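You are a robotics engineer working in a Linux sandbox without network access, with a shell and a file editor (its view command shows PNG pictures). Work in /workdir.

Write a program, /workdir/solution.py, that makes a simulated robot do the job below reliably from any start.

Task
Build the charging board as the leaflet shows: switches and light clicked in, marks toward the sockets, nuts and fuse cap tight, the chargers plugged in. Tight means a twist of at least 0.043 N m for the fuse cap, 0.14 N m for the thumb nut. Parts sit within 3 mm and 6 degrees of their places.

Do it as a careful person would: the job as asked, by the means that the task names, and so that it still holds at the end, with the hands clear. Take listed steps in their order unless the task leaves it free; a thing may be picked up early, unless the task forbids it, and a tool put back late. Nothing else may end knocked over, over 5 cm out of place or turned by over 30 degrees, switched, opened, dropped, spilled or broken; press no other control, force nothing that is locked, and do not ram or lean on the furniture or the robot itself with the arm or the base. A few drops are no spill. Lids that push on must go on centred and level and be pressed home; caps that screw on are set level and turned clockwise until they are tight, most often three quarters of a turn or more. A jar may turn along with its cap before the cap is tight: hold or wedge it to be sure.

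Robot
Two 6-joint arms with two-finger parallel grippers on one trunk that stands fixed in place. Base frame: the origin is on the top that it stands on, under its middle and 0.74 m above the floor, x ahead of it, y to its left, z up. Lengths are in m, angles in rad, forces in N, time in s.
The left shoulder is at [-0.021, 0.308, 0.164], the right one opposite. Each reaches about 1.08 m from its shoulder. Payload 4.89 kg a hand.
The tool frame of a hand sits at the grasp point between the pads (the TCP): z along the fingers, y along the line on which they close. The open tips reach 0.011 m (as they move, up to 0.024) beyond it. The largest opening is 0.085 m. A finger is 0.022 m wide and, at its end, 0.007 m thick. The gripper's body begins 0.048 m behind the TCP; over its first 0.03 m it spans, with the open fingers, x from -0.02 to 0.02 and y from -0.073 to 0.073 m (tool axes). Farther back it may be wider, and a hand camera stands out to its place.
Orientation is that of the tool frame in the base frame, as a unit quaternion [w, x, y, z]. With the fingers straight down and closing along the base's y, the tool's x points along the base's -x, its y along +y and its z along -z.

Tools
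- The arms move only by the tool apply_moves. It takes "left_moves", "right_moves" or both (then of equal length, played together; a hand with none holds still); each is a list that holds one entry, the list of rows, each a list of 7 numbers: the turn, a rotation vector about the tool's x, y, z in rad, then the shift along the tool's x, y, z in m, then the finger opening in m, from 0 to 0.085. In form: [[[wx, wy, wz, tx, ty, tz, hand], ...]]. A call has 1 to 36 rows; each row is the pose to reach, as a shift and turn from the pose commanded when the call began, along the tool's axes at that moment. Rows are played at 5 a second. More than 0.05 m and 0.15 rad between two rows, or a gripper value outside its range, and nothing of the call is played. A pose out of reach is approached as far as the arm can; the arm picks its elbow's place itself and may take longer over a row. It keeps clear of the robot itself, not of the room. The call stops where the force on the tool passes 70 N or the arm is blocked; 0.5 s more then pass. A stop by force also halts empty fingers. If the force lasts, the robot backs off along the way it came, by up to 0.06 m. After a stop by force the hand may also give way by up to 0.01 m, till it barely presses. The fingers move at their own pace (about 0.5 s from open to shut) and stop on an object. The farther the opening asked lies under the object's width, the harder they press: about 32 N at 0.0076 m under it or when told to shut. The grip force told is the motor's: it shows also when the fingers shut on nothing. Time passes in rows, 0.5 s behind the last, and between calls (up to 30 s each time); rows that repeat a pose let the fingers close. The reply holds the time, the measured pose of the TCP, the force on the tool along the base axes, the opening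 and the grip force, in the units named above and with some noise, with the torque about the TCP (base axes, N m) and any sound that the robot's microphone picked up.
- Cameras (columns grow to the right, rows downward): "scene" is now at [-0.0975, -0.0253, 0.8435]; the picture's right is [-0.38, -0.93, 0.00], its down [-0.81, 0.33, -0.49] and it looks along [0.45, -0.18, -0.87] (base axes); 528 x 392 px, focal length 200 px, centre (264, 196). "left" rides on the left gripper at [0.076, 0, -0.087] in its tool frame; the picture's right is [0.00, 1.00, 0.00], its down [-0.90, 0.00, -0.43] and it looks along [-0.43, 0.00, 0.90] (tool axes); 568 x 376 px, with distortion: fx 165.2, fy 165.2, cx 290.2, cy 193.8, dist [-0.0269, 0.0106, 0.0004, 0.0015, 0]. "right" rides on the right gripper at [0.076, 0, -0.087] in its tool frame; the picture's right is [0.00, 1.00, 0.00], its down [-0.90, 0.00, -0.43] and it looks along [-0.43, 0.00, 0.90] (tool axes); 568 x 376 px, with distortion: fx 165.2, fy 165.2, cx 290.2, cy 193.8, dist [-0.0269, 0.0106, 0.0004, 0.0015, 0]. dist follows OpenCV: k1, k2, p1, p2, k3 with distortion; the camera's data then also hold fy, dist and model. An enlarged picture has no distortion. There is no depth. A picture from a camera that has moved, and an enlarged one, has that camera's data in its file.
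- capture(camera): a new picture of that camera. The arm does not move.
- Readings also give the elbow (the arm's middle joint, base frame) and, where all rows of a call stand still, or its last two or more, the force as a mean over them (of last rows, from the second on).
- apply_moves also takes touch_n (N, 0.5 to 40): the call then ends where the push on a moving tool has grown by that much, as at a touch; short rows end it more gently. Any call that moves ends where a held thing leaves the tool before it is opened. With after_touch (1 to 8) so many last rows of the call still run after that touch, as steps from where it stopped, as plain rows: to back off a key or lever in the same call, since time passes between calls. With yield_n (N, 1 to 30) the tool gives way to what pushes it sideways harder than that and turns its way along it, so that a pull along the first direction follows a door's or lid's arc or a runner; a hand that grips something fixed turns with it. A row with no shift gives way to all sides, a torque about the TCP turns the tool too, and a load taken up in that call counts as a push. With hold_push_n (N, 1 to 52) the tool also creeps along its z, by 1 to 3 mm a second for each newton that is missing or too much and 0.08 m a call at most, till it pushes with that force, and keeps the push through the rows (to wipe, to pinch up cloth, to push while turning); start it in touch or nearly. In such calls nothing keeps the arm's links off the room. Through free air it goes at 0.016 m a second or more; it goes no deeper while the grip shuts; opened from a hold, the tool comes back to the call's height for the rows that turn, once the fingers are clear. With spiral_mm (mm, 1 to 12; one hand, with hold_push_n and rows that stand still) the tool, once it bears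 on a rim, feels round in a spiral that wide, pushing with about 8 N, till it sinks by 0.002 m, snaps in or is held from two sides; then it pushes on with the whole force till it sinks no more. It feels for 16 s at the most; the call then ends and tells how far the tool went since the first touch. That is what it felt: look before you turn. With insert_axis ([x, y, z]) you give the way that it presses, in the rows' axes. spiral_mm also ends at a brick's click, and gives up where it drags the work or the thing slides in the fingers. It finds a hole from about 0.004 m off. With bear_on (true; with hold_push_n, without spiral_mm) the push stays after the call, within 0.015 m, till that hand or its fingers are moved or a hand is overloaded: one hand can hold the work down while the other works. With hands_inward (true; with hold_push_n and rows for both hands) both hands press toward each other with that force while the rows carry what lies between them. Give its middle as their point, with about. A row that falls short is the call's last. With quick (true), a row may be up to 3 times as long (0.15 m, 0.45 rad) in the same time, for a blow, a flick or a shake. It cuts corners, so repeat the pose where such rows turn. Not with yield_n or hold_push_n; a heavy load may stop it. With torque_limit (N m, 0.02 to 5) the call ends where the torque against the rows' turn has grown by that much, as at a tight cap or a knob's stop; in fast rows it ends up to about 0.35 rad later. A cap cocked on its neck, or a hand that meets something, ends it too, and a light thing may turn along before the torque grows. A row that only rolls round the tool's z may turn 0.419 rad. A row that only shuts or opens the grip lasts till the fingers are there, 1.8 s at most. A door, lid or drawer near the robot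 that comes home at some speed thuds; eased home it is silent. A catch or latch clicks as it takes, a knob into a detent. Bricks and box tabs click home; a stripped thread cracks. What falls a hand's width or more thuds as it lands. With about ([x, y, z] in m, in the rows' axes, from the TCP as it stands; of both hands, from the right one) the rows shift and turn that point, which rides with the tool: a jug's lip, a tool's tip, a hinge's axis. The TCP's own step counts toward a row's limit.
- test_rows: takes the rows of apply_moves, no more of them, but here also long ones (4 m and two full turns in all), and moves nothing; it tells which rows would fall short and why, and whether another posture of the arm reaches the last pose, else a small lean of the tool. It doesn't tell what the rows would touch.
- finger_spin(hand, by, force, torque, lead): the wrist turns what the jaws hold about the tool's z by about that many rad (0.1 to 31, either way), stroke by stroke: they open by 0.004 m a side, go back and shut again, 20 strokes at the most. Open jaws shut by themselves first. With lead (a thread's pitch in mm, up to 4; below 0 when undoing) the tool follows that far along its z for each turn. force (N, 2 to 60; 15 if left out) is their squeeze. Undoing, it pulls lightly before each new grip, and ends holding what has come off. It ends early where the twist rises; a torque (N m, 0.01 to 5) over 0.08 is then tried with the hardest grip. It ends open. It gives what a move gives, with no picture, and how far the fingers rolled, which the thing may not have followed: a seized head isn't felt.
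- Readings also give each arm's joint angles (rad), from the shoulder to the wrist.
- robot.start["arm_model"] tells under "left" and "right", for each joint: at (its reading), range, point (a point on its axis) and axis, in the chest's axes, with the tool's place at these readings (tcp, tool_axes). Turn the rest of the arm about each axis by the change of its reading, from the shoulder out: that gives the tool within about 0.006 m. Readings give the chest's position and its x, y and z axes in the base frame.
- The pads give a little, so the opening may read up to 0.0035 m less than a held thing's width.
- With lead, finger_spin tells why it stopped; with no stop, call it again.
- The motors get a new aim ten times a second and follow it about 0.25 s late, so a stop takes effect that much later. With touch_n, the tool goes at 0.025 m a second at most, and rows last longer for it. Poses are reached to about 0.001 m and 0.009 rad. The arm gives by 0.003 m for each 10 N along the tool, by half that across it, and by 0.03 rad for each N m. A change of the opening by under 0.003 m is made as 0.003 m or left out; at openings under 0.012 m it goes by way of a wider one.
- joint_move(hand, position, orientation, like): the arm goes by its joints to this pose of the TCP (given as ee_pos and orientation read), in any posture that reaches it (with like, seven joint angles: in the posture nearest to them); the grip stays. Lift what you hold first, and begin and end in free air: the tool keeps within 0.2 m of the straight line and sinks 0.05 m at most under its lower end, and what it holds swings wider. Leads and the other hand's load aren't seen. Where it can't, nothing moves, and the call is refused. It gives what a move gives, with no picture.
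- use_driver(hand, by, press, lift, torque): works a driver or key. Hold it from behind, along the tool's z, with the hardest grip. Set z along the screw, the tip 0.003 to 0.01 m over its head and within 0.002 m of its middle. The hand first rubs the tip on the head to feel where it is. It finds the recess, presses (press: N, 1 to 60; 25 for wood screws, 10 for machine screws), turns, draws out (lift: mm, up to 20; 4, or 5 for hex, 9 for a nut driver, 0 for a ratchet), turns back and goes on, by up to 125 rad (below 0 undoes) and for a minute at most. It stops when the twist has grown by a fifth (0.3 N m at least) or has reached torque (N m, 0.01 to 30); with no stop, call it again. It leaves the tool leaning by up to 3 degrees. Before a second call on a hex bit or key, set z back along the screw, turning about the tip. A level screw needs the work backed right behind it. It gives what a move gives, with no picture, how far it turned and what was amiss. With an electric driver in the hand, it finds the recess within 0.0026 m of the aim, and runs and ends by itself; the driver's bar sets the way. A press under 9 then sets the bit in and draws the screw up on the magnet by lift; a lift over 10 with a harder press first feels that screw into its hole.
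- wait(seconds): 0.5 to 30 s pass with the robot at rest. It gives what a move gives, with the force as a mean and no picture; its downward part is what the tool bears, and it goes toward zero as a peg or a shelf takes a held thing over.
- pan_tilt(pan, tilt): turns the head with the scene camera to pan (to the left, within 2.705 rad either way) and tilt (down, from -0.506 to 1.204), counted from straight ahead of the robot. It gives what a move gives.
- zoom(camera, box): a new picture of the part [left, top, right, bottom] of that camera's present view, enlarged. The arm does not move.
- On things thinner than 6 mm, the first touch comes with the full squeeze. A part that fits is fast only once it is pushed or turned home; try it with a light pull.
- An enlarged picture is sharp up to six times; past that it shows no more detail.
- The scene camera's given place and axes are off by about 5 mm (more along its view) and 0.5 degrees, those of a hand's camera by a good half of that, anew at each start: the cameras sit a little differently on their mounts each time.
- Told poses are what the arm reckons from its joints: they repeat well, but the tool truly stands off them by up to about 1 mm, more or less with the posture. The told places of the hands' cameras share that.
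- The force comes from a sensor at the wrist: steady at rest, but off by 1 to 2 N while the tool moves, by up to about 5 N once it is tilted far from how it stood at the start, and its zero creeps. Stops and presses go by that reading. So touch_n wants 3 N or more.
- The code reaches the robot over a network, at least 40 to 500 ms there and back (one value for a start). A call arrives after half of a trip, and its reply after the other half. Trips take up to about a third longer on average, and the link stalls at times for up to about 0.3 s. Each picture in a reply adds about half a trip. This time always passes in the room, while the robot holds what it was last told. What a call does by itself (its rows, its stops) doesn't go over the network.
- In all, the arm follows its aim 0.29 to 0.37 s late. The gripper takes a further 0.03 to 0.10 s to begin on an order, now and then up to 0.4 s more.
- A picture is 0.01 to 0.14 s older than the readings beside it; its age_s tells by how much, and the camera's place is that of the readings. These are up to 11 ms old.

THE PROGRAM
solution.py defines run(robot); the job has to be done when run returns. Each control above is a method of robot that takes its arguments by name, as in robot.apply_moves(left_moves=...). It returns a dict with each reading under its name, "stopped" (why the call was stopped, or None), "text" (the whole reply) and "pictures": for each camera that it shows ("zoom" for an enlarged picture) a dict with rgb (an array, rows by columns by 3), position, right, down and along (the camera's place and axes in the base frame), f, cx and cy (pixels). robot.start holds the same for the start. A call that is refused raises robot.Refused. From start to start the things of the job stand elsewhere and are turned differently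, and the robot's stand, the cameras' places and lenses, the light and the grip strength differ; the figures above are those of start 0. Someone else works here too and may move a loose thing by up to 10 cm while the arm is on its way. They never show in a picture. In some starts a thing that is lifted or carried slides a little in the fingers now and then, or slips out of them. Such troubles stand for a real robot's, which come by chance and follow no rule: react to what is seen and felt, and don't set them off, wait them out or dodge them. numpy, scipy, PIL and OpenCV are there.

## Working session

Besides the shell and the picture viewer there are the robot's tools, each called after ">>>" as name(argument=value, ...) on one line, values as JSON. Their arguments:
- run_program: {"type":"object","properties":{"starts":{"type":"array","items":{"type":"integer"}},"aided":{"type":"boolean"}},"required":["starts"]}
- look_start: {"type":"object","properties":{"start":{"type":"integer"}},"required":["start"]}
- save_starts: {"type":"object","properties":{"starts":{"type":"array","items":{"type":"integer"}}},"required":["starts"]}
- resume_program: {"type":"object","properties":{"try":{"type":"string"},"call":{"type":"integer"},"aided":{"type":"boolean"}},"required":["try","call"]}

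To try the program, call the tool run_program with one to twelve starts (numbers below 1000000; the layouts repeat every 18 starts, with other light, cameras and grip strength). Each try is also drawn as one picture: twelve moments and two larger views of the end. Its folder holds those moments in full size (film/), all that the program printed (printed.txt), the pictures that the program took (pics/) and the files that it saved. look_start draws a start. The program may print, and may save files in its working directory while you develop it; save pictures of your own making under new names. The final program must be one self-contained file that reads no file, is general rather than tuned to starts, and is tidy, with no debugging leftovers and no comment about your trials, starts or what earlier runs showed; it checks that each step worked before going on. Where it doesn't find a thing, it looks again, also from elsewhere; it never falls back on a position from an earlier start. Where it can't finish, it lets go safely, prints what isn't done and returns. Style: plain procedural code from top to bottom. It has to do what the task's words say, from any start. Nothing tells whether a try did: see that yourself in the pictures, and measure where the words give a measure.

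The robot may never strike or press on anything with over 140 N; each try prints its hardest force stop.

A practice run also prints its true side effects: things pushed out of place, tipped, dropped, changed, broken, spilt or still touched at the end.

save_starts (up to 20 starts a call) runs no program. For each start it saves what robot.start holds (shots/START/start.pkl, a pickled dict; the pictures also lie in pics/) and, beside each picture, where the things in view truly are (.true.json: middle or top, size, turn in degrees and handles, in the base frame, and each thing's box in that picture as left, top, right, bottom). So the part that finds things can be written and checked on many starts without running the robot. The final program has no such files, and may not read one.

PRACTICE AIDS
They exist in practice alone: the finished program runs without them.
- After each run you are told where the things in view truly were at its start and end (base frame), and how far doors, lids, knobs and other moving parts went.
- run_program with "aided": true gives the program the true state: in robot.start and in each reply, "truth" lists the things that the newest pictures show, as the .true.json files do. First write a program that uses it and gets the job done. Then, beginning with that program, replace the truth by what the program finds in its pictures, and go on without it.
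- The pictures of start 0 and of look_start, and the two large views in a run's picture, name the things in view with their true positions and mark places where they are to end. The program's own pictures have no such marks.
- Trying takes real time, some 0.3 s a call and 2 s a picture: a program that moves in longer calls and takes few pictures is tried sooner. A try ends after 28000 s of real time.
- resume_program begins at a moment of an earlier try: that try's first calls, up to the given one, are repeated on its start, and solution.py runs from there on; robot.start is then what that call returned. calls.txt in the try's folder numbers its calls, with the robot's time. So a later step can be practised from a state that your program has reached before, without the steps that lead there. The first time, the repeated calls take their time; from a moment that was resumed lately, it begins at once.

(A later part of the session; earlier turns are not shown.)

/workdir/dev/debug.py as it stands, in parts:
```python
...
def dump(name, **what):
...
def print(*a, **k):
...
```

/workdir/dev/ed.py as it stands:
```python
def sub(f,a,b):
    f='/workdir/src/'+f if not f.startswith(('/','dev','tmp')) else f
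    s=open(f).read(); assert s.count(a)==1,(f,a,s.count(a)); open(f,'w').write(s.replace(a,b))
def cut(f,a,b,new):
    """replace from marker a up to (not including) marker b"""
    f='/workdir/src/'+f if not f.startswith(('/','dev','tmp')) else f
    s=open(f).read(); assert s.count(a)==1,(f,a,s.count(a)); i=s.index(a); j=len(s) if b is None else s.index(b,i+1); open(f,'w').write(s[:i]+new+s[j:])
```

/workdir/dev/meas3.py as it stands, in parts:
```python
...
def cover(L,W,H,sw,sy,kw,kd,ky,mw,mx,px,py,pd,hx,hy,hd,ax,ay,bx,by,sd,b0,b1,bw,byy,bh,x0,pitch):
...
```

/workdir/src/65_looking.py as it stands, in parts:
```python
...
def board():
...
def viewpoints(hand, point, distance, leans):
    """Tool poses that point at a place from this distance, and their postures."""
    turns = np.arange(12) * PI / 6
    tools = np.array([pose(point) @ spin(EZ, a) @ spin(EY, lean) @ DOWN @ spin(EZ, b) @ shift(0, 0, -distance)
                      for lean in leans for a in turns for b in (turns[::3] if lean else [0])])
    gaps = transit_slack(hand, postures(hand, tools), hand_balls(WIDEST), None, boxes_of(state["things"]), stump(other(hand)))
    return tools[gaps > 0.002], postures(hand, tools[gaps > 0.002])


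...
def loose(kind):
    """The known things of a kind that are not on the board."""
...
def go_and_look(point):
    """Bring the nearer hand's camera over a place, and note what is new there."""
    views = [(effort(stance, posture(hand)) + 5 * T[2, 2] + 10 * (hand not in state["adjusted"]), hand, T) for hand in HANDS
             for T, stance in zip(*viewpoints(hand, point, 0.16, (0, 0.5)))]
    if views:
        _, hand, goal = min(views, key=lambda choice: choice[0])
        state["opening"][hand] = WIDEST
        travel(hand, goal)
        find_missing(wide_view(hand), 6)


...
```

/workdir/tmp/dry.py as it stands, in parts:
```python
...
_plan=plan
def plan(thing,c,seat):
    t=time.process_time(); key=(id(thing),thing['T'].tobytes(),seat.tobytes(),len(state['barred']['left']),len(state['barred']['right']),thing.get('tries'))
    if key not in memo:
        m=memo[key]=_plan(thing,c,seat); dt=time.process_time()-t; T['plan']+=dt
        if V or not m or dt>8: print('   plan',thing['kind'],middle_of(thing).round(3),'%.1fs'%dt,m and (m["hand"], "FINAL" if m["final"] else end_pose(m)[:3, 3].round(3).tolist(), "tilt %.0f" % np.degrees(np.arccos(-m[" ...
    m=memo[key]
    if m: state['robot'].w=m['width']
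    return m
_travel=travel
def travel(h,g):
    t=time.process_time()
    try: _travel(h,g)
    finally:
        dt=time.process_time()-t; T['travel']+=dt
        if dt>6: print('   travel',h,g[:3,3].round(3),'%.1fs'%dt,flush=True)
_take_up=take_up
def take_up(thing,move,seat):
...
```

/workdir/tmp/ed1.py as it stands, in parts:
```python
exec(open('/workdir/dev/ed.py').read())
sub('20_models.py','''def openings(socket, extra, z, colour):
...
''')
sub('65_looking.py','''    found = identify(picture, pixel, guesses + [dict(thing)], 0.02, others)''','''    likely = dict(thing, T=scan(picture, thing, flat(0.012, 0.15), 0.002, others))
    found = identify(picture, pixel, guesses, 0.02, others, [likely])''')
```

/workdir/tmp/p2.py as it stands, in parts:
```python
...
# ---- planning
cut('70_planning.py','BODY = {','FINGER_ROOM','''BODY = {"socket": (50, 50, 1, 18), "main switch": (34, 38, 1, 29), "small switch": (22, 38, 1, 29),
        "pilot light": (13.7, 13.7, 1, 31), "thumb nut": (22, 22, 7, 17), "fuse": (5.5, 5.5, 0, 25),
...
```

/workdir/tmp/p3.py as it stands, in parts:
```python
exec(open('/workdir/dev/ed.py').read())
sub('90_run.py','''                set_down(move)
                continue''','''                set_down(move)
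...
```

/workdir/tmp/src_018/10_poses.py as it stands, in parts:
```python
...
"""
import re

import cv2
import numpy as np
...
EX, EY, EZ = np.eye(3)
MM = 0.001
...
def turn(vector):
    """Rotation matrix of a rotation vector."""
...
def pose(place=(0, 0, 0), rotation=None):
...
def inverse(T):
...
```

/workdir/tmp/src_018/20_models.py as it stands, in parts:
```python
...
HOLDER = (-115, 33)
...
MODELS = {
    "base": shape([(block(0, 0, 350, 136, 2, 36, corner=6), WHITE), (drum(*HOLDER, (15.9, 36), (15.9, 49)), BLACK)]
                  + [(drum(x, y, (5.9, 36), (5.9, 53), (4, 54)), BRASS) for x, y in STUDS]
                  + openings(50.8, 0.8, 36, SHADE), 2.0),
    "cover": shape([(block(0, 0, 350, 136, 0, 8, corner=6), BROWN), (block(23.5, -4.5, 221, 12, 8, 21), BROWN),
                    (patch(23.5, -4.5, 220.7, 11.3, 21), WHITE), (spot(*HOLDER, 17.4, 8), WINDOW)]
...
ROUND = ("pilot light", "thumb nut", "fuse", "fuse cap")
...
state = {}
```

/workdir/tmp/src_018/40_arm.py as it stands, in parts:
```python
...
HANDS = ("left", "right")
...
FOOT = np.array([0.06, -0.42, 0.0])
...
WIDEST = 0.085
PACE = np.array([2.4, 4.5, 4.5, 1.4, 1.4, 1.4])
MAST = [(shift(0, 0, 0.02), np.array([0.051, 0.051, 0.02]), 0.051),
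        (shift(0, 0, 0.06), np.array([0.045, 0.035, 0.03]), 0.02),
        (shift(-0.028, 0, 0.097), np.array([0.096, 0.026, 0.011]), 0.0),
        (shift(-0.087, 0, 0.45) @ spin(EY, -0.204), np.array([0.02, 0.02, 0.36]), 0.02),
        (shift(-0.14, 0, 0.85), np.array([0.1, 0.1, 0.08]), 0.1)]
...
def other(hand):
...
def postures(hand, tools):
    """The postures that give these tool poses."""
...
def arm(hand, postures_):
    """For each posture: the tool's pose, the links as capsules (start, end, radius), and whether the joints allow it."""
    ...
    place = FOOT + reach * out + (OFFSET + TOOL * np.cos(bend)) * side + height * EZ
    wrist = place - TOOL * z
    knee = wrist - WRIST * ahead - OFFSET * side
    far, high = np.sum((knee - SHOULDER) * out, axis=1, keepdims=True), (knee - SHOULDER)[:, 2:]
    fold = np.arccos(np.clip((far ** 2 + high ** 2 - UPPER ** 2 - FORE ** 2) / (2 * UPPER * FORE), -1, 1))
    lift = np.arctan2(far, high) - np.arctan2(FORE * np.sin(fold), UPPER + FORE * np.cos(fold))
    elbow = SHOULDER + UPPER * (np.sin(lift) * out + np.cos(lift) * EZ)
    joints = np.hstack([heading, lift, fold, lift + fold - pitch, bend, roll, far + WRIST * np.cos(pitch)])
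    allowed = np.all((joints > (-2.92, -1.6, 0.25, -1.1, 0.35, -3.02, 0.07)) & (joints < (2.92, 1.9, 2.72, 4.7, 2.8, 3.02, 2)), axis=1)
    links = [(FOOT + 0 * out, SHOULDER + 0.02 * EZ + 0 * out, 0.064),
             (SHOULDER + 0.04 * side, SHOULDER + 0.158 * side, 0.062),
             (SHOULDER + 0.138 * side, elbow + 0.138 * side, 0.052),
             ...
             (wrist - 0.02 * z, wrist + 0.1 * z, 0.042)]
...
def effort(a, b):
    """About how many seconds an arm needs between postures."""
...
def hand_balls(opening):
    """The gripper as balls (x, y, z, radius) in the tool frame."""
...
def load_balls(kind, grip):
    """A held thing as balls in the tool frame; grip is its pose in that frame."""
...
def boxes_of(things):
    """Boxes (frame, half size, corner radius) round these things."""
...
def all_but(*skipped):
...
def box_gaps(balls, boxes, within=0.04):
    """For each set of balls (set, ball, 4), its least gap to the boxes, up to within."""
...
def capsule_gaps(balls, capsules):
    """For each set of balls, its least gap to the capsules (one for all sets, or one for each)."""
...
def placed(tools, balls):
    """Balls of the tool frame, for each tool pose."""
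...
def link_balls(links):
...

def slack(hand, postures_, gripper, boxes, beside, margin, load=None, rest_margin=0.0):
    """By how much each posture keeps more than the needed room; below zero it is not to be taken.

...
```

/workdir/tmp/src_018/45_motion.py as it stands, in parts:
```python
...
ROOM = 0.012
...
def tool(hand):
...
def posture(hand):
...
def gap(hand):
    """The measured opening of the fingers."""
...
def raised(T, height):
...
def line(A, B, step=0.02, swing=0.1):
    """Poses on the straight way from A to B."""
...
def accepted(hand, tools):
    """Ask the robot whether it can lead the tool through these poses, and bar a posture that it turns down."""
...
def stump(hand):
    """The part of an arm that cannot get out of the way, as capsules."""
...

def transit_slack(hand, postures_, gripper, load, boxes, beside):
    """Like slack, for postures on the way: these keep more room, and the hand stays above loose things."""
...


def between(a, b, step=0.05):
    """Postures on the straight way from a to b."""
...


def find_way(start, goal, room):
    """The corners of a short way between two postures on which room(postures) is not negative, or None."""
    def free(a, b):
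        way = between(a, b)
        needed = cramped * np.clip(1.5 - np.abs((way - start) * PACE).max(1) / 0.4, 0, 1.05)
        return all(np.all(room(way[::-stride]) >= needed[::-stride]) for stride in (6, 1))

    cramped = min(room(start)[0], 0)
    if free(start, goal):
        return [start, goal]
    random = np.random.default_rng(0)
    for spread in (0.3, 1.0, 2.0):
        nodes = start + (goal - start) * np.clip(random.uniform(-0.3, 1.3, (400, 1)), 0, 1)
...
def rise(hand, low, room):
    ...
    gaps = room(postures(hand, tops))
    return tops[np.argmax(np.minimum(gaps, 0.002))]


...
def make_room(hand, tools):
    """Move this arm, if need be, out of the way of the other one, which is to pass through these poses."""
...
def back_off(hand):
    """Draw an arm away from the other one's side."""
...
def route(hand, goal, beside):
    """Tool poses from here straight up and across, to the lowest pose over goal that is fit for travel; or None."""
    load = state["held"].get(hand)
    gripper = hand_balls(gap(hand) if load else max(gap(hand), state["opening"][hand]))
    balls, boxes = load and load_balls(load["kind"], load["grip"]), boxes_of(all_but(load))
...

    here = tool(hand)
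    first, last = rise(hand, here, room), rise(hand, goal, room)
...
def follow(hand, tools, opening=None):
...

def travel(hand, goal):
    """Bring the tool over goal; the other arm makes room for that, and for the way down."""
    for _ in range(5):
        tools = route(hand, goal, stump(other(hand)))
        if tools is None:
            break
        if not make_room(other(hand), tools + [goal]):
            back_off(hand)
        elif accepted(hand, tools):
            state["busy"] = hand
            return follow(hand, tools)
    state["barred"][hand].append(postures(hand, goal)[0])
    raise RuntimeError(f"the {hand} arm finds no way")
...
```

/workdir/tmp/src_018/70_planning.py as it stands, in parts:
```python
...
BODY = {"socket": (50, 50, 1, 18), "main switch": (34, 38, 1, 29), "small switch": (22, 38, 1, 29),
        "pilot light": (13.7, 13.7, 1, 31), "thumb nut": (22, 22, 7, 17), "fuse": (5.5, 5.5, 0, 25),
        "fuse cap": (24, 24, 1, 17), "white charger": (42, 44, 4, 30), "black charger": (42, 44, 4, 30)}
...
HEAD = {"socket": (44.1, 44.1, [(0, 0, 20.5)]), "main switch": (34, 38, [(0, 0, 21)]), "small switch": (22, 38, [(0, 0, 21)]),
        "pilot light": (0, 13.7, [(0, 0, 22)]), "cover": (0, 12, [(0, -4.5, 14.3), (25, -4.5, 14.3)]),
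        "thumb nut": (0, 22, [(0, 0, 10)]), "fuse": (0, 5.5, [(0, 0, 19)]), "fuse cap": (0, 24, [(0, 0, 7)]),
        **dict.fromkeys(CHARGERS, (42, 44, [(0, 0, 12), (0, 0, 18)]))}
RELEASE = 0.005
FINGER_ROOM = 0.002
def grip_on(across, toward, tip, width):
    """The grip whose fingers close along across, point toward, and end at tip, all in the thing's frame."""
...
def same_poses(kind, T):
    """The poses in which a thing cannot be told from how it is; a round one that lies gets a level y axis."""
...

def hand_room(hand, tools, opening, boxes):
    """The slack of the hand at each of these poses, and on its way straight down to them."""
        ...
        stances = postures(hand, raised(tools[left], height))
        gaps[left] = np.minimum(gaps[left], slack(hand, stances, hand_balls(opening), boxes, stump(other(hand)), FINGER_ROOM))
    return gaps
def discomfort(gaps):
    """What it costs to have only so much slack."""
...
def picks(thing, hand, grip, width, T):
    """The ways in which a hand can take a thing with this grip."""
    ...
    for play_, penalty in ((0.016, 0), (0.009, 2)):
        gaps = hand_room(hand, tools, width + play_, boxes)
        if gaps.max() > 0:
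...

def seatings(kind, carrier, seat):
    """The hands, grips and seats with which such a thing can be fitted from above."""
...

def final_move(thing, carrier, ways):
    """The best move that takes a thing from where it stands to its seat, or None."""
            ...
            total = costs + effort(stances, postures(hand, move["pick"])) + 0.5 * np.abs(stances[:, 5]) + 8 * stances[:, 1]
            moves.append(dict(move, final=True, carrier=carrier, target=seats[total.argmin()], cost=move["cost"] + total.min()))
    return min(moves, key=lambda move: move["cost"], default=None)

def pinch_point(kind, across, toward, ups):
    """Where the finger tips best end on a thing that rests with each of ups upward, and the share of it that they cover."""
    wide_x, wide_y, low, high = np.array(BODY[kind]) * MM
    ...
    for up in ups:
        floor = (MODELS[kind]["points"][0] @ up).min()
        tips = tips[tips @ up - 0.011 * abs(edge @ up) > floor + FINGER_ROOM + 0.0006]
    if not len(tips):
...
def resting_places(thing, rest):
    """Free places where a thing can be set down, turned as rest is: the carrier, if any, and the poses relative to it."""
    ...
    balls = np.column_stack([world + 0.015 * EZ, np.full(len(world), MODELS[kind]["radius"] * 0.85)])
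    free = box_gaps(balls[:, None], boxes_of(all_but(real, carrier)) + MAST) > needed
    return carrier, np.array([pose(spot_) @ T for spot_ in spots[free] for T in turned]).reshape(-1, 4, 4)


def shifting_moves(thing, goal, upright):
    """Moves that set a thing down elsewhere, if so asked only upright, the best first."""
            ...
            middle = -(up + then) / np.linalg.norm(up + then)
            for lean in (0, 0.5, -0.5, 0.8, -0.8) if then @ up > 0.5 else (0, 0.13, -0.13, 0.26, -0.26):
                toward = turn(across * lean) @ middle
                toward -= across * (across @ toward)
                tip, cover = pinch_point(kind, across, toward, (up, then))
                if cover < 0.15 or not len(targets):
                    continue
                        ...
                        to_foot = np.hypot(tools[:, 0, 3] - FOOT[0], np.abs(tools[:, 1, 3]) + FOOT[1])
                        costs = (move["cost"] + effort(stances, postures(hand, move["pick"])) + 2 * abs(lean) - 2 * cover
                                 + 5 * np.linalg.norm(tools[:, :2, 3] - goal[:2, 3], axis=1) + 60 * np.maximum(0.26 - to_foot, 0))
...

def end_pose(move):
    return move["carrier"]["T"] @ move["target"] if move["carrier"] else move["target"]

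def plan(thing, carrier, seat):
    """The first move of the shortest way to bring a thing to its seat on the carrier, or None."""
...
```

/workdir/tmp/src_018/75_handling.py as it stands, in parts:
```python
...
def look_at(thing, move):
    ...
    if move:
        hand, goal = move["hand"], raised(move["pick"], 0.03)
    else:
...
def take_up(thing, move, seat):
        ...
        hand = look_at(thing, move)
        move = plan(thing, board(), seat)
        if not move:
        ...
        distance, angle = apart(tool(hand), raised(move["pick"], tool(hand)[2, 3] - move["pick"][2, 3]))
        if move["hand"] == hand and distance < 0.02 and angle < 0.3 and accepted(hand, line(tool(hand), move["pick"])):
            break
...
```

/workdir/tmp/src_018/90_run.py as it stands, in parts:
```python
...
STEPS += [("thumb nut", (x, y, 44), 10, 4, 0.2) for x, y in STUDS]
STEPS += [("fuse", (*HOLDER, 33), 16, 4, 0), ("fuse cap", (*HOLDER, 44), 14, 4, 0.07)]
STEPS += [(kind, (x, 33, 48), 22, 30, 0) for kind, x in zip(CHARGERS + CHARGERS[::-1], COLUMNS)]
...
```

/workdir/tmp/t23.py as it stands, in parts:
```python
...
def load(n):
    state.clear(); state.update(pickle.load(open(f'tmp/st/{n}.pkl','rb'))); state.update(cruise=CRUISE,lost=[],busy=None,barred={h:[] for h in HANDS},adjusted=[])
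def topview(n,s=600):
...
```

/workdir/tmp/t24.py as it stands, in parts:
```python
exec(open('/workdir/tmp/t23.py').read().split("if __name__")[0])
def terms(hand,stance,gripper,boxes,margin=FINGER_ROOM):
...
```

View /workdir/tmp/a.png

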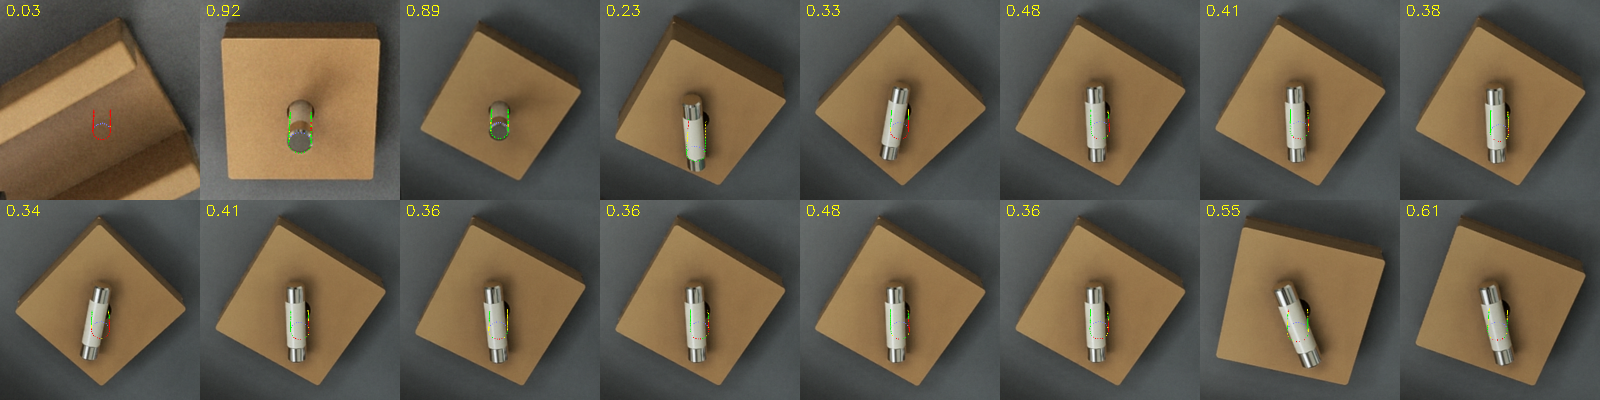

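```bash
cd /workdir; cp -r src tmp/src_019pre; cat > tmp/p1.py <<'E'
exec(open('/workdir/dev/ed.py').read())
sub('40_arm.py','(2.92, 1.9, 2.72, 4.7, 2.8, 3.02, 2)','(2.92, 1.9, 2.8, 4.7, 2.8, 3.02, 2)')
cut('40_arm.py','def slack(',None,'''def slack(hand, postures_, balls, boxes, beside, margin, wary=0.027):
    """By how much each posture keeps more than the needed room; below zero it is not to be taken.

    The balls of the hand and its load keep margin from the table and the boxes, and wary from the arms.
    The links keep a fixed room from all that, from the wall and the mast, and from the capsules beside.
    Postures that the robot has turned down are shunned.
    """
    postures_ = np.reshape(postures_, (-1, 6))
    result = np.full(len(postures_), -1.0)
    allowed = np.flatnonzero(arm(hand, postures_)[2])
    for first in range(0, len(allowed), 300):
        chosen = allowed[first:first + 300]
        tools, links, _ = arm(hand, postures_[chosen])
        fingers, upper, lower = placed(tools, balls), link_balls(links[1:4]), link_balls(links[4:])
        limbs = np.concatenate([upper, lower], axis=1)
        gaps = [box_gaps(fingers, boxes) - margin, (fingers[..., 2] - fingers[..., 3]).min(1) - margin,
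                box_gaps(fingers, state["room"]) - 0.02, box_gaps(fingers, MAST) - 0.004,
                (capsule_gaps(fingers, links[:3] + beside) - wary) / 4, capsule_gaps(fingers, links[4:6]) - 0.02,
                box_gaps(limbs, boxes) - max(margin, 0.012), (limbs[..., 2] - limbs[..., 3]).min(1) - 0.012,
                box_gaps(limbs, state["room"]) - 0.02, box_gaps(limbs, MAST) - 0.018, capsule_gaps(limbs, beside) - 0.025,
                capsule_gaps(lower, links[:2]) - 0.034, capsule_gaps(link_balls(links[6:]), links[2:3]) - 0.036]
        gaps += [0.1 * (effort(postures_[chosen], barred) - 0.12) for barred in state["barred"][hand]]
        result[chosen] = np.min(gaps, axis=0)
    return result
''')
cut('45_motion.py','def transit_slack(','def between(','''def transit_slack(hand, postures_, balls, boxes, beside):
    """Like slack, for postures on the way: these keep more room, and the hand stays above loose things."""
    tools = arm(hand, postures_)[0]
    lowest = (tools[:, 2, :3] @ balls[:, :3].T + tools[:, 2, 3:] - balls[:, 3]).min(1)
    return np.minimum(slack(hand, postures_, balls, boxes, beside, ROOM), (lowest - state["cruise"]) / 4)


''')
cut('45_motion.py','    def free(a, b):','    if free(start, goal):','''    def free(a, b):
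        way = between(a, b)
        needed = np.min([min(room_, 0) * np.clip(1.5 - np.abs((way - end) * PACE).max(1) / 0.4, 0, 1.05)
                         for end, room_ in zip((start, goal), ends)], axis=0)
        return all(np.all(room(way[::-stride]) >= needed[::-stride]) for stride in (6, 1))

    ends = room(np.array([start, goal]))
    if ends[1] < -0.009:
        return None
''')
sub('45_motion.py','''    """The corners of a short way between two postures on which room(postures) is not negative, or None."""''',
'''    """The corners of a short way between two postures on which room(postures) is not negative, or None.

    Near its ends the way may be as cramped as they are.
    """''')
cut('45_motion.py','    gripper = hand_balls(gap(hand) if load','    here = tool(hand)','''    balls = np.vstack([hand_balls(gap(hand)), load_balls(load["kind"], load["grip"])]) if load else hand_balls(max(gap(hand), state["opening"][hand]))
    boxes = boxes_of(all_but(load))

    def room(postures_):
        return transit_slack(hand, postures_, balls, boxes, beside)

''')
sub('45_motion.py','''    return tops[np.argmax(np.minimum(gaps, 0.002))]''','''    return tops[np.argmax(np.minimum(gaps, 0.0005))]''')
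sub('45_motion.py','''def travel(hand, goal):
    """Bring the tool over goal; the other arm makes room for that, and for the way down."""
    for _ in range(5):
        tools = route(hand, goal, stump(other(hand)))
        if tools is None:
            break
        if not make_room(other(hand), tools + [goal]):
            back_off(hand)
        elif accepted(hand, tools):
            state["busy"] = hand
            return follow(hand, tools)
''','''def travel(hand, goal, least=0.0):
    """Bring the tool over goal, at least so high; the other arm makes room for that, and for the way down."""
    for _ in range(4):
        tools = route(hand, raised(goal, least), stump(other(hand)))
        if tools is None or any(effort(postures(hand, goal)[0], barred) < 0.12 for barred in state["barred"][hand]):
            break
        down = line(tools[-1], goal, 0.04)
        if not make_room(other(hand), tools + down):
            back_off(hand)
        elif accepted(hand, tools + down):
            state["busy"] = hand
            return follow(hand, tools)
''')
sub('65_looking.py','hand_balls(WIDEST), None, boxes_of(state["things"]), stump(other(hand)))\n    return tools[gaps > 0.002], postures(hand, tools[gaps > 0.002])','hand_balls(WIDEST), boxes_of(state["things"]), stump(other(hand)))\n    return tools[gaps > 0.001], postures(hand, tools[gaps > 0.001])')

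# planner
sub('70_planning.py','"fuse": (0, 5.5, [(0, 0, 19)])','"fuse": (0, 5.5, [(0, 0, 12)])')
sub('70_planning.py','''def hand_room(hand, tools, opening, boxes):''','''def hand_room(hand, tools, opening, boxes, wary=0.027):''')
sub('70_planning.py','boxes, stump(other(hand)), FINGER_ROOM))','boxes, stump(other(hand)), FINGER_ROOM, wary))')
sub('70_planning.py','gaps = hand_room(hand, tools, width + play_, boxes)','gaps = hand_room(hand, tools, width + play_, boxes, 0.017)')
cut('70_planning.py','def seatings(','def final_move(','''def seatings(kind, seat, leans):
    """The hands, grips and seats with which such a thing can be fitted from above, the fingers leaning by one of these angles."""
    *widths, tips = HEAD[kind]
    seats, boxes = np.array(same_poses(kind, seat)), boxes_of(all_but(*loose(kind)))
    results = []
    for hand, lean in product(HANDS, leans):
        for across, width in zip((EX, EY, -EX, -EY), MM * np.array(widths * 2)):
            for tip in tips if width and (kind not in ROUND or across[1] > 0) else ():
                grip = grip_on(across, turn(across * lean) @ -EZ, MM * np.array(tip) + 0.01 * abs(lean) * EZ, width)
                tools = board()["T"] @ seats @ inverse(grip)
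                gaps = hand_room(hand, tools, width + RELEASE, boxes)
                if gaps.max() > 0:
                    results.append((hand, grip, width, seats[gaps > 0], postures(hand, tools[gaps > 0]), discomfort(gaps[gaps > 0])))
                    break
    return results


''')
sub('70_planning.py','def final_move(thing, carrier, ways):','def final_move(thing, ways):')
sub('70_planning.py','dict(move, final=True, carrier=carrier,','dict(move, final=True, carrier=board(),')
sub('70_planning.py','''def pinch_point(kind, across, toward, ups):
    """Where the finger tips best end on a thing that rests with each of ups upward, and the share of it that they cover."""''',
'''def pinch_point(kind, across, toward, ups, depth):
    """Where the finger tips best end on a thing, and the share of it that they cover.

    The thing rests with each of ups upward, and the fingers keep within depth of its top.
    """''')
sub('70_planning.py','''        floor = (MODELS[kind]["points"][0] @ up).min()
''','''        floor = max((MODELS[kind]["points"][0] @ up).min(), (MODELS[kind]["hull"] @ up).max() - depth)
''')
sub('70_planning.py','''            for lean in (0, 0.5, -0.5, 0.8, -0.8) if then @ up > 0.5 else (0, 0.13, -0.13, 0.26, -0.26):
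''','''            leans = (0, 0.5, -0.5, 0.8, -0.8) if then @ up > 0.5 else (0, 0.13, -0.13, 0.26, -0.26)
            for lean, depth in [(lean, 1) for lean in leans] + [(0, 0.012)] * (then @ up > 0.5):
''')
sub('70_planning.py','tip, cover = pinch_point(kind, across, toward, (up, then))\n                if cover < 0.15','tip, cover = pinch_point(kind, across, toward, (up, then), depth)\n                if cover < 0.14')
sub('70_planning.py','+ 2 * abs(lean) - 2 * cover','+ 2 * abs(lean) - 6 * cover')
sub('70_planning.py','''    free = box_gaps(balls[:, None], boxes_of(all_but(real, carrier)) + MAST) > needed
''','''    free = box_gaps(balls[:, None], boxes_of(all_but(real, carrier)) + MAST) > needed
    for point in state["taken"]:
        free &= np.linalg.norm((world - point)[:, :2], axis=1) > 0.05
''')
cut('70_planning.py','def plan(',None,'''def plan(thing, seat):
    """The first move of the shortest way to bring a thing to its seat on the board, or None."""
    def first_move(thing_, stops):
        if not stops:
            return final_move(thing_, ways)
        moves = shifting_moves(thing_, board()["T"] @ seat, stops == 1)
        for k in np.unique(np.geomspace(1, len(moves), 30 if stops == 1 else 6).astype(int) - 1) if moves else ():
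            if first_move({"kind": kind, "T": end_pose(moves[k]), "real": thing}, stops - 1):
                return moves[k]
        return None

    kind, ways = thing["kind"], []
    for leans in [(0,)] + [(0.15, -0.15), (0.3, -0.3)] * (kind not in THREADS and kind != "cover"):
        if not ways or (kind == "fuse" and "on" in thing):
            ways = seatings(kind, seat, leans)
            move = final_move(thing, ways)
            if move:
                return move
    return (first_move(thing, 1) or first_move(thing, 2)) if ways and kind in BODY else None
''')
sub('10_poses.py','import re\n','import re\nfrom itertools import product\n')
sub('70_planning.py','RELEASE = 0.005','''# The pitch (mm) of what is screwed on, and the twist (N m) that it gets.
THREADS = {"thumb nut": (1.0, 0.2), "fuse cap": (2.0, 0.07)}
RELEASE = 0.005''')
sub('75_handling.py','move = plan(thing, board(), seat)','move = plan(thing, seat)')
sub('90_run.py','move = plan(thing, board(), seat)','move = plan(thing, seat)')
sub('75_handling.py','hand, goal = move["hand"], raised(move["pick"], 0.03)','hand, goal = move["hand"], move["pick"]')
sub('75_handling.py','''    travel(hand, goal)
    if not inspect''','''    travel(hand, goal, 0.03 if move else 0)
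    if not inspect''')
sub('75_handling.py',' and angle < 0.3 and accepted(hand, line(tool(hand), move["pick"])):',' and angle < 0.3:')
sub('90_run.py','("fuse", (*HOLDER, 33), 16, 4, 0), ("fuse cap", (*HOLDER, 44), 14, 4, 0.07)','("fuse", (*HOLDER, 40), 9, 4, 0), ("fuse cap", (*HOLDER, 45), 13, 4, 0.07)')
sub('tmp/dry.py','def plan(thing,c,seat):','def plan(thing,seat):')
sub('tmp/dry.py','_plan(thing,c,seat)','_plan(thing,seat)')
sub('tmp/dry.py','def travel(h,g):','def travel(h,g,*a):')
sub('tmp/dry.py','_travel(h,g)','_travel(h,g,*a)')
sub('tmp/dry.py','lost=[],','lost=[],taken=[],')
sub('tmp/t23.py','lost=[],','lost=[],taken=[],')
E
python tmp/p1.py; export OMP_NUM_THREADS=1 OPENBLAS_NUM_THREADS=1; (timeout 560 python tmp/dry.py 2 3 5 7 8 > tmp/d1.txt 2>&1 &  timeout 560 python tmp/dry.py 11 12 14 16 > tmp/d2.txt 2>&1; wait); cat tmp/d1.txt tmp/d2.txt | cut -c1-170 | uniq | head -80
```

```text
layout 2
Traceback (most recent call last):
  File "/workdir/tmp/dry.py", line 53, in <module>
    try: ok=do_step(*step)
            ~~~~~~~^^^^^^^
  File "/workdir/src/90_run.py", line 32, in do_step
    thing, move = choose(kind, seat)
                  ~~~~~~^^^^^^^^^^^^
  File "/workdir/src/90_run.py", line 20, in choose
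    move = plan(thing, seat)
  File "/workdir/tmp/dry.py", line 31, in plan
    m=memo[key]=_plan(thing,seat); dt=time.process_time()-t; T['plan']+=dt
                ~~~~~^^^^^^^^^^^^
  File "/workdir/src/70_planning.py", line 193, in plan
    return (first_move(thing, 1) or first_move(thing, 2)) if ways and kind in BODY else None
            ~~~~~~~~~~^^^^^^^^^^
  File "/workdir/src/70_planning.py", line 180, in first_move
    moves = shifting_moves(thing_, board()["T"] @ seat, stops == 1)
  File "/workdir/src/70_planning.py", line 148, in shifting_moves
    for lean, depth in [(lean, 1) for lean in leans] + [(0, 0.012)] * (then @ up > 0.5):
                                                       ~~~~~~~~~~~~~^~~~~~~~~~~~~~~~~~~
TypeError: can't multiply sequence by non-int of type 'numpy.bool'
layout 11
Traceback (most recent call last):
  File "/workdir/tmp/dry.py", line 53, in <module>
    try: ok=do_step(*step)
            ~~~~~~~^^^^^^^
  File "/workdir/src/90_run.py", line 32, in do_step
    thing, move = choose(kind, seat)
                  ~~~~~~^^^^^^^^^^^^
  File "/workdir/src/90_run.py", line 20, in choose
    move = plan(thing, seat)
  File "/workdir/tmp/dry.py", line 31, in plan
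    m=memo[key]=_plan(thing,seat); dt=time.process_time()-t; T['plan']+=dt
                ~~~~~^^^^^^^^^^^^
  File "/workdir/src/70_planning.py", line 193, in plan
    return (first_move(thing, 1) or first_move(thing, 2)) if ways and kind in BODY else None
            ~~~~~~~~~~^^^^^^^^^^
  File "/workdir/src/70_planning.py", line 180, in first_move
    moves = shifting_moves(thing_, board()["T"] @ seat, stops == 1)
  File "/workdir/src/70_planning.py", line 148, in shifting_moves
    for lean, depth in [(lean, 1) for lean in leans] + [(0, 0.012)] * (then @ up > 0.5):
                                                       ~~~~~~~~~~~~~^~~~~~~~~~~~~~~~~~~
TypeError: can't multiply sequence by non-int of type 'numpy.bool'
```

```bash
cd /workdir; cat > tmp/p2.py <<'E'
exec(open('/workdir/dev/ed.py').read())
cut('70_planning.py','def shifting_moves(','def end_pose(','''def pinches(kind, up, upright):
    """The grips that shift a thing which has this side up: with each its width, how the thing will then lie, and a cost."""
    for across, width in zip((EX, EY, -EX, -EY), MM * np.array(BODY[kind][:2] * 2)):
        if abs(across @ up) > 0.3 or (kind in ROUND and up[2] > 0.7 and across[1] <= 0):
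            continue
        for then in (EZ,) if upright else (EZ, np.cross(across, EZ), np.cross(EZ, across)):
            if then @ up > 0.5:
                styles = [(0, 1), (0.5, 1), (-0.5, 1), (0.8, 1), (-0.8, 1), (0, 0.012)]
            else:
                styles = [(lean, 1) for lean in (0, 0.13, -0.13, 0.26, -0.26) if then @ up > -0.5]
            for lean, depth in styles:
                toward = turn(across * lean) @ -(up + then)
                toward -= across * (across @ toward)
                toward /= np.linalg.norm(toward)
                tip, cover = pinch_point(kind, across, toward, (up, then), depth)
                if cover > 0.14:
                    rest = pose(rotation=np.array([np.cross(across, then), across, then]))
                    yield grip_on(across, toward, tip, width), width, rest, 2 * abs(lean) - 6 * cover


def shifting_moves(thing, goal, upright):
    """Moves that set a thing down elsewhere, if so asked only upright, the best first."""
    starts, boxes = same_poses(thing["kind"], thing["T"]), boxes_of(all_but(thing.get("real", thing)))
    moves = []
    for (grip, width, rest, cost), hand in product(pinches(thing["kind"], starts[0][2, :3], upright), HANDS):
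        for move in sorted(picks(thing, hand, grip, width, starts), key=lambda move: move["cost"])[:1]:
            carrier, targets = resting_places(thing, rest)
            tools = (carrier["T"] if carrier else np.eye(4)) @ targets @ inverse(grip)
            stances = postures(hand, tools)
            to_foot = np.hypot(tools[:, 0, 3] - FOOT[0], np.abs(tools[:, 1, 3]) + FOOT[1])
            costs = (move["cost"] + cost + effort(stances, postures(hand, move["pick"]))
                     + 5 * np.linalg.norm(tools[:, :2, 3] - goal[:2, 3], axis=1) + 60 * np.maximum(0.28 - to_foot, 0))
            order = np.argsort(costs)
            order = order[arm(hand, stances[order])[2]]
            order = order[spread_out(len(order), 150, 10)]
            moves += [dict(move, final=False, carrier=carrier, target=targets[k], cost=costs[k] + discomfort(room))
                      for k, room in zip(order, hand_room(hand, tools[order], width + 0.012, boxes)) if room > 0]
    return sorted(moves, key=lambda move: move["cost"])


def spread_out(length, count, dense):
    """About so many places in a list of this length, the first ones close together."""
    return np.unique(np.geomspace(dense, length + dense, count, endpoint=False).astype(int) - dense)[:length]


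''')
sub('70_planning.py','for k in np.unique(np.geomspace(1, len(moves), 30 if stops == 1 else 6).astype(int) - 1) if moves else ():','for k in spread_out(len(moves), 30 if stops == 1 else 6, 1):')
sub('45_motion.py','''        if tools is None or any(effort(postures(hand, goal)[0], barred) < 0.12 for barred in state["barred"][hand]):
            break
        down = line(tools[-1], goal, 0.04)
''','''        down = line(tools[-1], goal, 0.03) if tools else []
        if not tools or any(effort(postures(hand, down), barred).min() < 0.05 for barred in state["barred"][hand]):
            break
''')
E
python tmp/p2.py; export OMP_NUM_THREADS=1 OPENBLAS_NUM_THREADS=1; (timeout 560 python tmp/dry.py 2 3 5 7 8 > tmp/d1.txt 2>&1 &  timeout 560 python tmp/dry.py 11 12 14 16 > tmp/d2.txt 2>&1; wait); cat tmp/d1.txt tmp/d2.txt | cut -c1-170 | uniq | head -80
```

```text
layout 2
  done {'plan': 9, 'travel': 5, 'picks': 32, 'left': 6, 'right': 26} rows s 591.4
layout 3
   travel right [ 0.7   -0.24   0.044] 12.1s
  done {'plan': 8, 'travel': 17, 'picks': 31, 'left': 7, 'right': 24} rows s 564.8
layout 5
  done {'plan': 7, 'travel': 3, 'picks': 28, 'left': 2, 'right': 26} rows s 476.8
layout 7
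  done {'plan': 8, 'travel': 4, 'picks': 29, 'left': 4, 'right': 25} rows s 516.0
layout 8
socket: the left arm finds no way
  done {'plan': 11, 'travel': 11, 'picks': 31, 'left': 10, 'right': 21} rows s 555.4
layout 11
socket: the left arm finds no way
   plan small switch [ 0.078 -0.067  0.011] 0.6s None
   no plan
   FAILED ('small switch', (120, -37, 18), 18, 25, 0)
  done {'plan': 14, 'travel': 16, 'picks': 31, 'left': 1, 'right': 30} rows s 517.4
layout 12
   travel right [0.1   0.257 0.043] 119.8s
socket: the right arm finds no way
   travel right [0.1   0.257 0.043] 123.9s
socket: the right arm finds no way
   travel right [0.1   0.257 0.043] 116.6s
socket: the right arm finds no way
   travel right [0.1   0.257 0.043] 112.9s
socket: the right arm finds no way
small switch: the left arm finds no way
  done {'plan': 16, 'travel': 487, 'picks': 35, 'left': 18, 'right': 17} rows s 612.6
layout 14
   plan pilot light [0.214 0.51  0.007] 0.4s None
   no plan
   FAILED ('pilot light', (-157, -45, 18), 18, 22, 0)
  done {'plan': 6, 'travel': 2, 'picks': 25, 'left': 25, 'right': 0} rows s 430.0
layout 16
```

```bash
cd /workdir; export OMP_NUM_THREADS=1 OPENBLAS_NUM_THREADS=1; python - <<'E'
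s=open('tmp/dry.py').read()
s=s.replace("_take_up=take_up","""_fw=find_way
def find_way(a,b,room):
    t=time.process_time(); r=_fw(a,b,room); dt=time.process_time()-t
    if dt>2 or r is None:
        print('     way',a.round(2),b.round(2),(room(np.array([a,b]))*1e3).round(1),r and len(r),'%.1fs'%dt,'L',posture('left').round(2),'R',posture('right').round(2),flush=True)
        if dt>5 and os.environ.get('STOP'): pickle.dump(dict(state={k:v for k,v in state.items() if k!='robot'},a=a,b=b),open('tmp/st/way.pkl','wb')); sys.exit()
    return r
_take_up=take_up""",1)
open('tmp/dry.py','w').write(s)
E
(STOP=1 timeout 200 python tmp/dry.py 12 > tmp/d1.txt 2>&1 &  timeout 200 python tmp/dry.py 16 8 11 > tmp/d2.txt 2>&1; wait); cat tmp/d1.txt tmp/d2.txt | sed 's/  */ /g' | cut -c1-230 | uniq | head -40
```

```text
layout 12
 way [-2.8 0.55 0.35 0. 1.57 -0.54] [ 1.31 0.66 0.09 -0. 1.57 1.73] [20. 2.4] 3 3.0s L [ 1.01 0.65 0.1 -0. 1.57 0.25] R [-2.8 0.55 0.35 0. 1.57 -0.54]
 way [ 1.01 0.65 0.1 -0. 1.57 0.25] [2.2 0.7 0.35 0. 1.57 0.25] [ 2.3 20. ] None 5.2s L [ 1.01 0.65 0.1 -0. 1.57 0.25] R [-2.8 0.55 0.35 0. 1.57 -0.54]
 travel right [0.1 0.257 0.043] 8.5s
layout 16
 way [ 1. 0.75 0.12 -0. 1.57 -2.92] [ 2.2 0.7 0.35 0. 1.57 -2.8 ] [ 7.7 20. ] None 4.7s L [-2.4 0.55 0.35 0. 1.57 0.55] R [ 1. 0.75 0.12 -0. 1.57 -2.92]
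 way [ 1. 0.75 0.12 -0. 1.57 -2.92] [ 2.2 0.55 0.35 0. 1.57 -2.8 ] [ 7.7 10.4] None 5.3s L [-2.4 0.55 0.35 0. 1.57 0.55] R [ 1. 0.75 0.12 -0. 1.57 -2.92]
 way [ 1. 0.75 0.12 -0. 1.57 -2.92] [ 2. 0.4 0.35 -0. 1.57 -2.8 ] [ 7.7 20. ] None 4.5s L [-2.4 0.55 0.35 0. 1.57 0.55] R [ 1. 0.75 0.12 -0. 1.57 -2.92]
 way [ 1. 0.75 0.12 -0. 1.57 -2.92] [ 2.4 0.7 0.35 0. 1.57 -2.8 ] [ 7.7 20. ] None 4.2s L [-2.4 0.55 0.35 0. 1.57 0.55] R [ 1. 0.75 0.12 -0. 1.57 -2.92]
 way [ 1. 0.75 0.12 -0. 1.57 -2.92] [ 2.2 0.4 0.35 0. 1.57 -2.8 ] [ 7.7 20. ] None 4.2s L [-2.4 0.55 0.35 0. 1.57 0.55] R [ 1. 0.75 0.12 -0. 1.57 -2.92]
 way [ 1. 0.75 0.12 -0. 1.57 -2.92] [ 2.4 0.55 0.35 0. 1.57 -2.8 ] [ 7.7 20. ] None 4.4s L [-2.4 0.55 0.35 0. 1.57 0.55] R [ 1. 0.75 0.12 -0. 1.57 -2.92]
 way [ 1. 0.75 0.12 -0. 1.57 -2.92] [ 2.2 0.7 0.35 0. 1.57 -2.8 ] [ 7.7 20. ] None 4.4s L [-2.4 0.55 0.35 -0. 1.57 0.55] R [ 1. 0.75 0.12 -0. 1.57 -2.92]
 way [ 1. 0.75 0.12 -0. 1.57 -2.92] [ 2.2 0.55 0.35 0. 1.57 -2.8 ] [ 7.7 10.4] None 4.6s L [-2.4 0.55 0.35 -0. 1.57 0.55] R [ 1. 0.75 0.12 -0. 1.57 -2.92]
 way [ 1. 0.75 0.12 -0. 1.57 -2.92] [ 2. 0.4 0.35 -0. 1.57 -2.8 ] [ 7.7 20. ] None 3.9s L [-2.4 0.55 0.35 -0. 1.57 0.55] R [ 1. 0.75 0.12 -0. 1.57 -2.92]
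 way [ 1. 0.75 0.12 -0. 1.57 -2.92] [ 2.4 0.7 0.35 0. 1.57 -2.8 ] [ 7.7 20. ] None 3.9s L [-2.4 0.55 0.35 -0. 1.57 0.55] R [ 1. 0.75 0.12 -0. 1.57 -2.92]
 way [ 1. 0.75 0.12 -0. 1.57 -2.92] [ 2.2 0.4 0.35 0. 1.57 -2.8 ] [ 7.7 20. ] None 3.8s L [-2.4 0.55 0.35 -0. 1.57 0.55] R [ 1. 0.75 0.12 -0. 1.57 -2.92]
 way [ 1. 0.75 0.12 -0. 1.57 -2.92] [ 2.4 0.55 0.35 0. 1.57 -2.8 ] [ 7.7 20. ] None 4.0s L [-2.4 0.55 0.35 -0. 1.57 0.55] R [ 1. 0.75 0.12 -0. 1.57 -2.92]
 way [ 1. 0.75 0.12 -0. 1.57 -2.92] [ 2.2 0.7 0.35 0. 1.57 -2.8 ] [ 7.7 20. ] None 4.3s L [-2.4 0.55 0.35 -0. 1.57 0.55] R [ 1. 0.75 0.12 -0. 1.57 -2.92]
 way [ 1. 0.75 0.12 -0. 1.57 -2.92] [ 2.2 0.55 0.35 0. 1.57 -2.8 ] [ 7.7 10.4] None 4.9s L [-2.4 0.55 0.35 -0. 1.57 0.55] R [ 1. 0.75 0.12 -0. 1.57 -2.92]
 way [ 1. 0.75 0.12 -0. 1.57 -2.92] [ 2. 0.4 0.35 -0. 1.57 -2.8 ] [ 7.7 20. ] None 4.1s L [-2.4 0.55 0.35 -0. 1.57 0.55] R [ 1. 0.75 0.12 -0. 1.57 -2.92]
 way [ 1. 0.75 0.12 -0. 1.57 -2.92] [ 2.4 0.7 0.35 0. 1.57 -2.8 ] [ 7.7 20. ] None 4.1s L [-2.4 0.55 0.35 -0. 1.57 0.55] R [ 1. 0.75 0.12 -0. 1.57 -2.92]
 way [ 1. 0.75 0.12 -0. 1.57 -2.92] [ 2.2 0.4 0.35 0. 1.57 -2.8 ] [ 7.7 20. ] None 3.9s L [-2.4 0.55 0.35 -0. 1.57 0.55] R [ 1. 0.75 0.12 -0. 1.57 -2.92]
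 way [ 1. 0.75 0.12 -0. 1.57 -2.92] [ 2.4 0.55 0.35 0. 1.57 -2.8 ] [ 7.7 20. ] None 4.2s L [-2.4 0.55 0.35 -0. 1.57 0.55] R [ 1. 0.75 0.12 -0. 1.57 -2.92]
 way [ 1. 0.75 0.12 -0. 1.57 -2.92] [ 2.2 0.7 0.35 0. 1.57 -2.8 ] [ 7.7 20. ] None 4.5s L [-2.4 0.55 0.35 -0. 1.57 0.55] R [ 1. 0.75 0.12 -0. 1.57 -2.92]
 way [ 1. 0.75 0.12 -0. 1.57 -2.92] [ 2.2 0.55 0.35 0. 1.57 -2.8 ] [ 7.7 10.4] None 4.9s L [-2.4 0.55 0.35 -0. 1.57 0.55] R [ 1. 0.75 0.12 -0. 1.57 -2.92]
 way [ 1. 0.75 0.12 -0. 1.57 -2.92] [ 2. 0.4 0.35 -0. 1.57 -2.8 ] [ 7.7 20. ] None 4.1s L [-2.4 0.55 0.35 -0. 1.57 0.55] R [ 1. 0.75 0.12 -0. 1.57 -2.92]
 way [ 1. 0.75 0.12 -0. 1.57 -2.92] [ 2.4 0.7 0.35 0. 1.57 -2.8 ] [ 7.7 20. ] None 4.2s L [-2.4 0.55 0.35 -0. 1.57 0.55] R [ 1. 0.75 0.12 -0. 1.57 -2.92]
 way [ 1. 0.75 0.12 -0. 1.57 -2.92] [ 2.2 0.4 0.35 0. 1.57 -2.8 ] [ 7.7 20. ] None 4.0s L [-2.4 0.55 0.35 -0. 1.57 0.55] R [ 1. 0.75 0.12 -0. 1.57 -2.92]
 way [ 1. 0.75 0.12 -0. 1.57 -2.92] [ 2.4 0.55 0.35 0. 1.57 -2.8 ] [ 7.7 20. ] None 4.2s L [-2.4 0.55 0.35 -0. 1.57 0.55] R [ 1. 0.75 0.12 -0. 1.57 -2.92]
 travel left [ 0.183 -0.118 0.028] 105.4s
white charger: the left arm finds no way
 way [ 1. 0.75 0.12 -0. 1.57 -2.92] [ 2. 0.4 0.35 -0. 1.57 -2.8 ] [ 7.7 20. ] None 4.1s L [-2.4 0.55 0.35 -0. 1.57 0.55] R [ 1. 0.75 0.12 -0. 1.57 -2.92]
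 way [ 1. 0.75 0.12 -0. 1.57 -2.92] [ 2.2 0.7 0.35 0. 1.57 -2.8 ] [ 7.7 20. ] None 4.4s L [-2.4 0.55 0.35 -0. 1.57 0.55] R [ 1. 0.75 0.12 -0. 1.57 -2.92]
 travel left [ 0.183 -0.117 0.028] 9.9s
 done {'plan': 11, 'travel': 119, 'picks': 30, 'left': 24, 'right': 6} rows s 531.8
layout 8
 way [ 2.2 0.4 0.35 -0. 1.57 0.43] [ 1.24 0.55 0.09 -0. 1.57 1.29] [20. 2.4] None 2.4s L [ 2.2 0.4 0.35 -0. 1.57 0.43] R [-2.6 0.4 0.35 -0.01 1.57 -0.36]
socket: the left arm finds no way
 way [1.02 0.25 0.1 0.49 1.46 0.2 ] [2.2 0.55 0.35 0. 1.57 0.2 ] [ 1.3 10.4] 4 2.9s L [ 0.6 0.7 0.35 -0. 1.57 -2.8 ] R [1.02 0.25 0.07 0.49 1.46 0.2 ]
 done {'plan': 11, 'travel': 12, 'picks': 31, 'left': 10, 'right': 21} rows s 555.4
```

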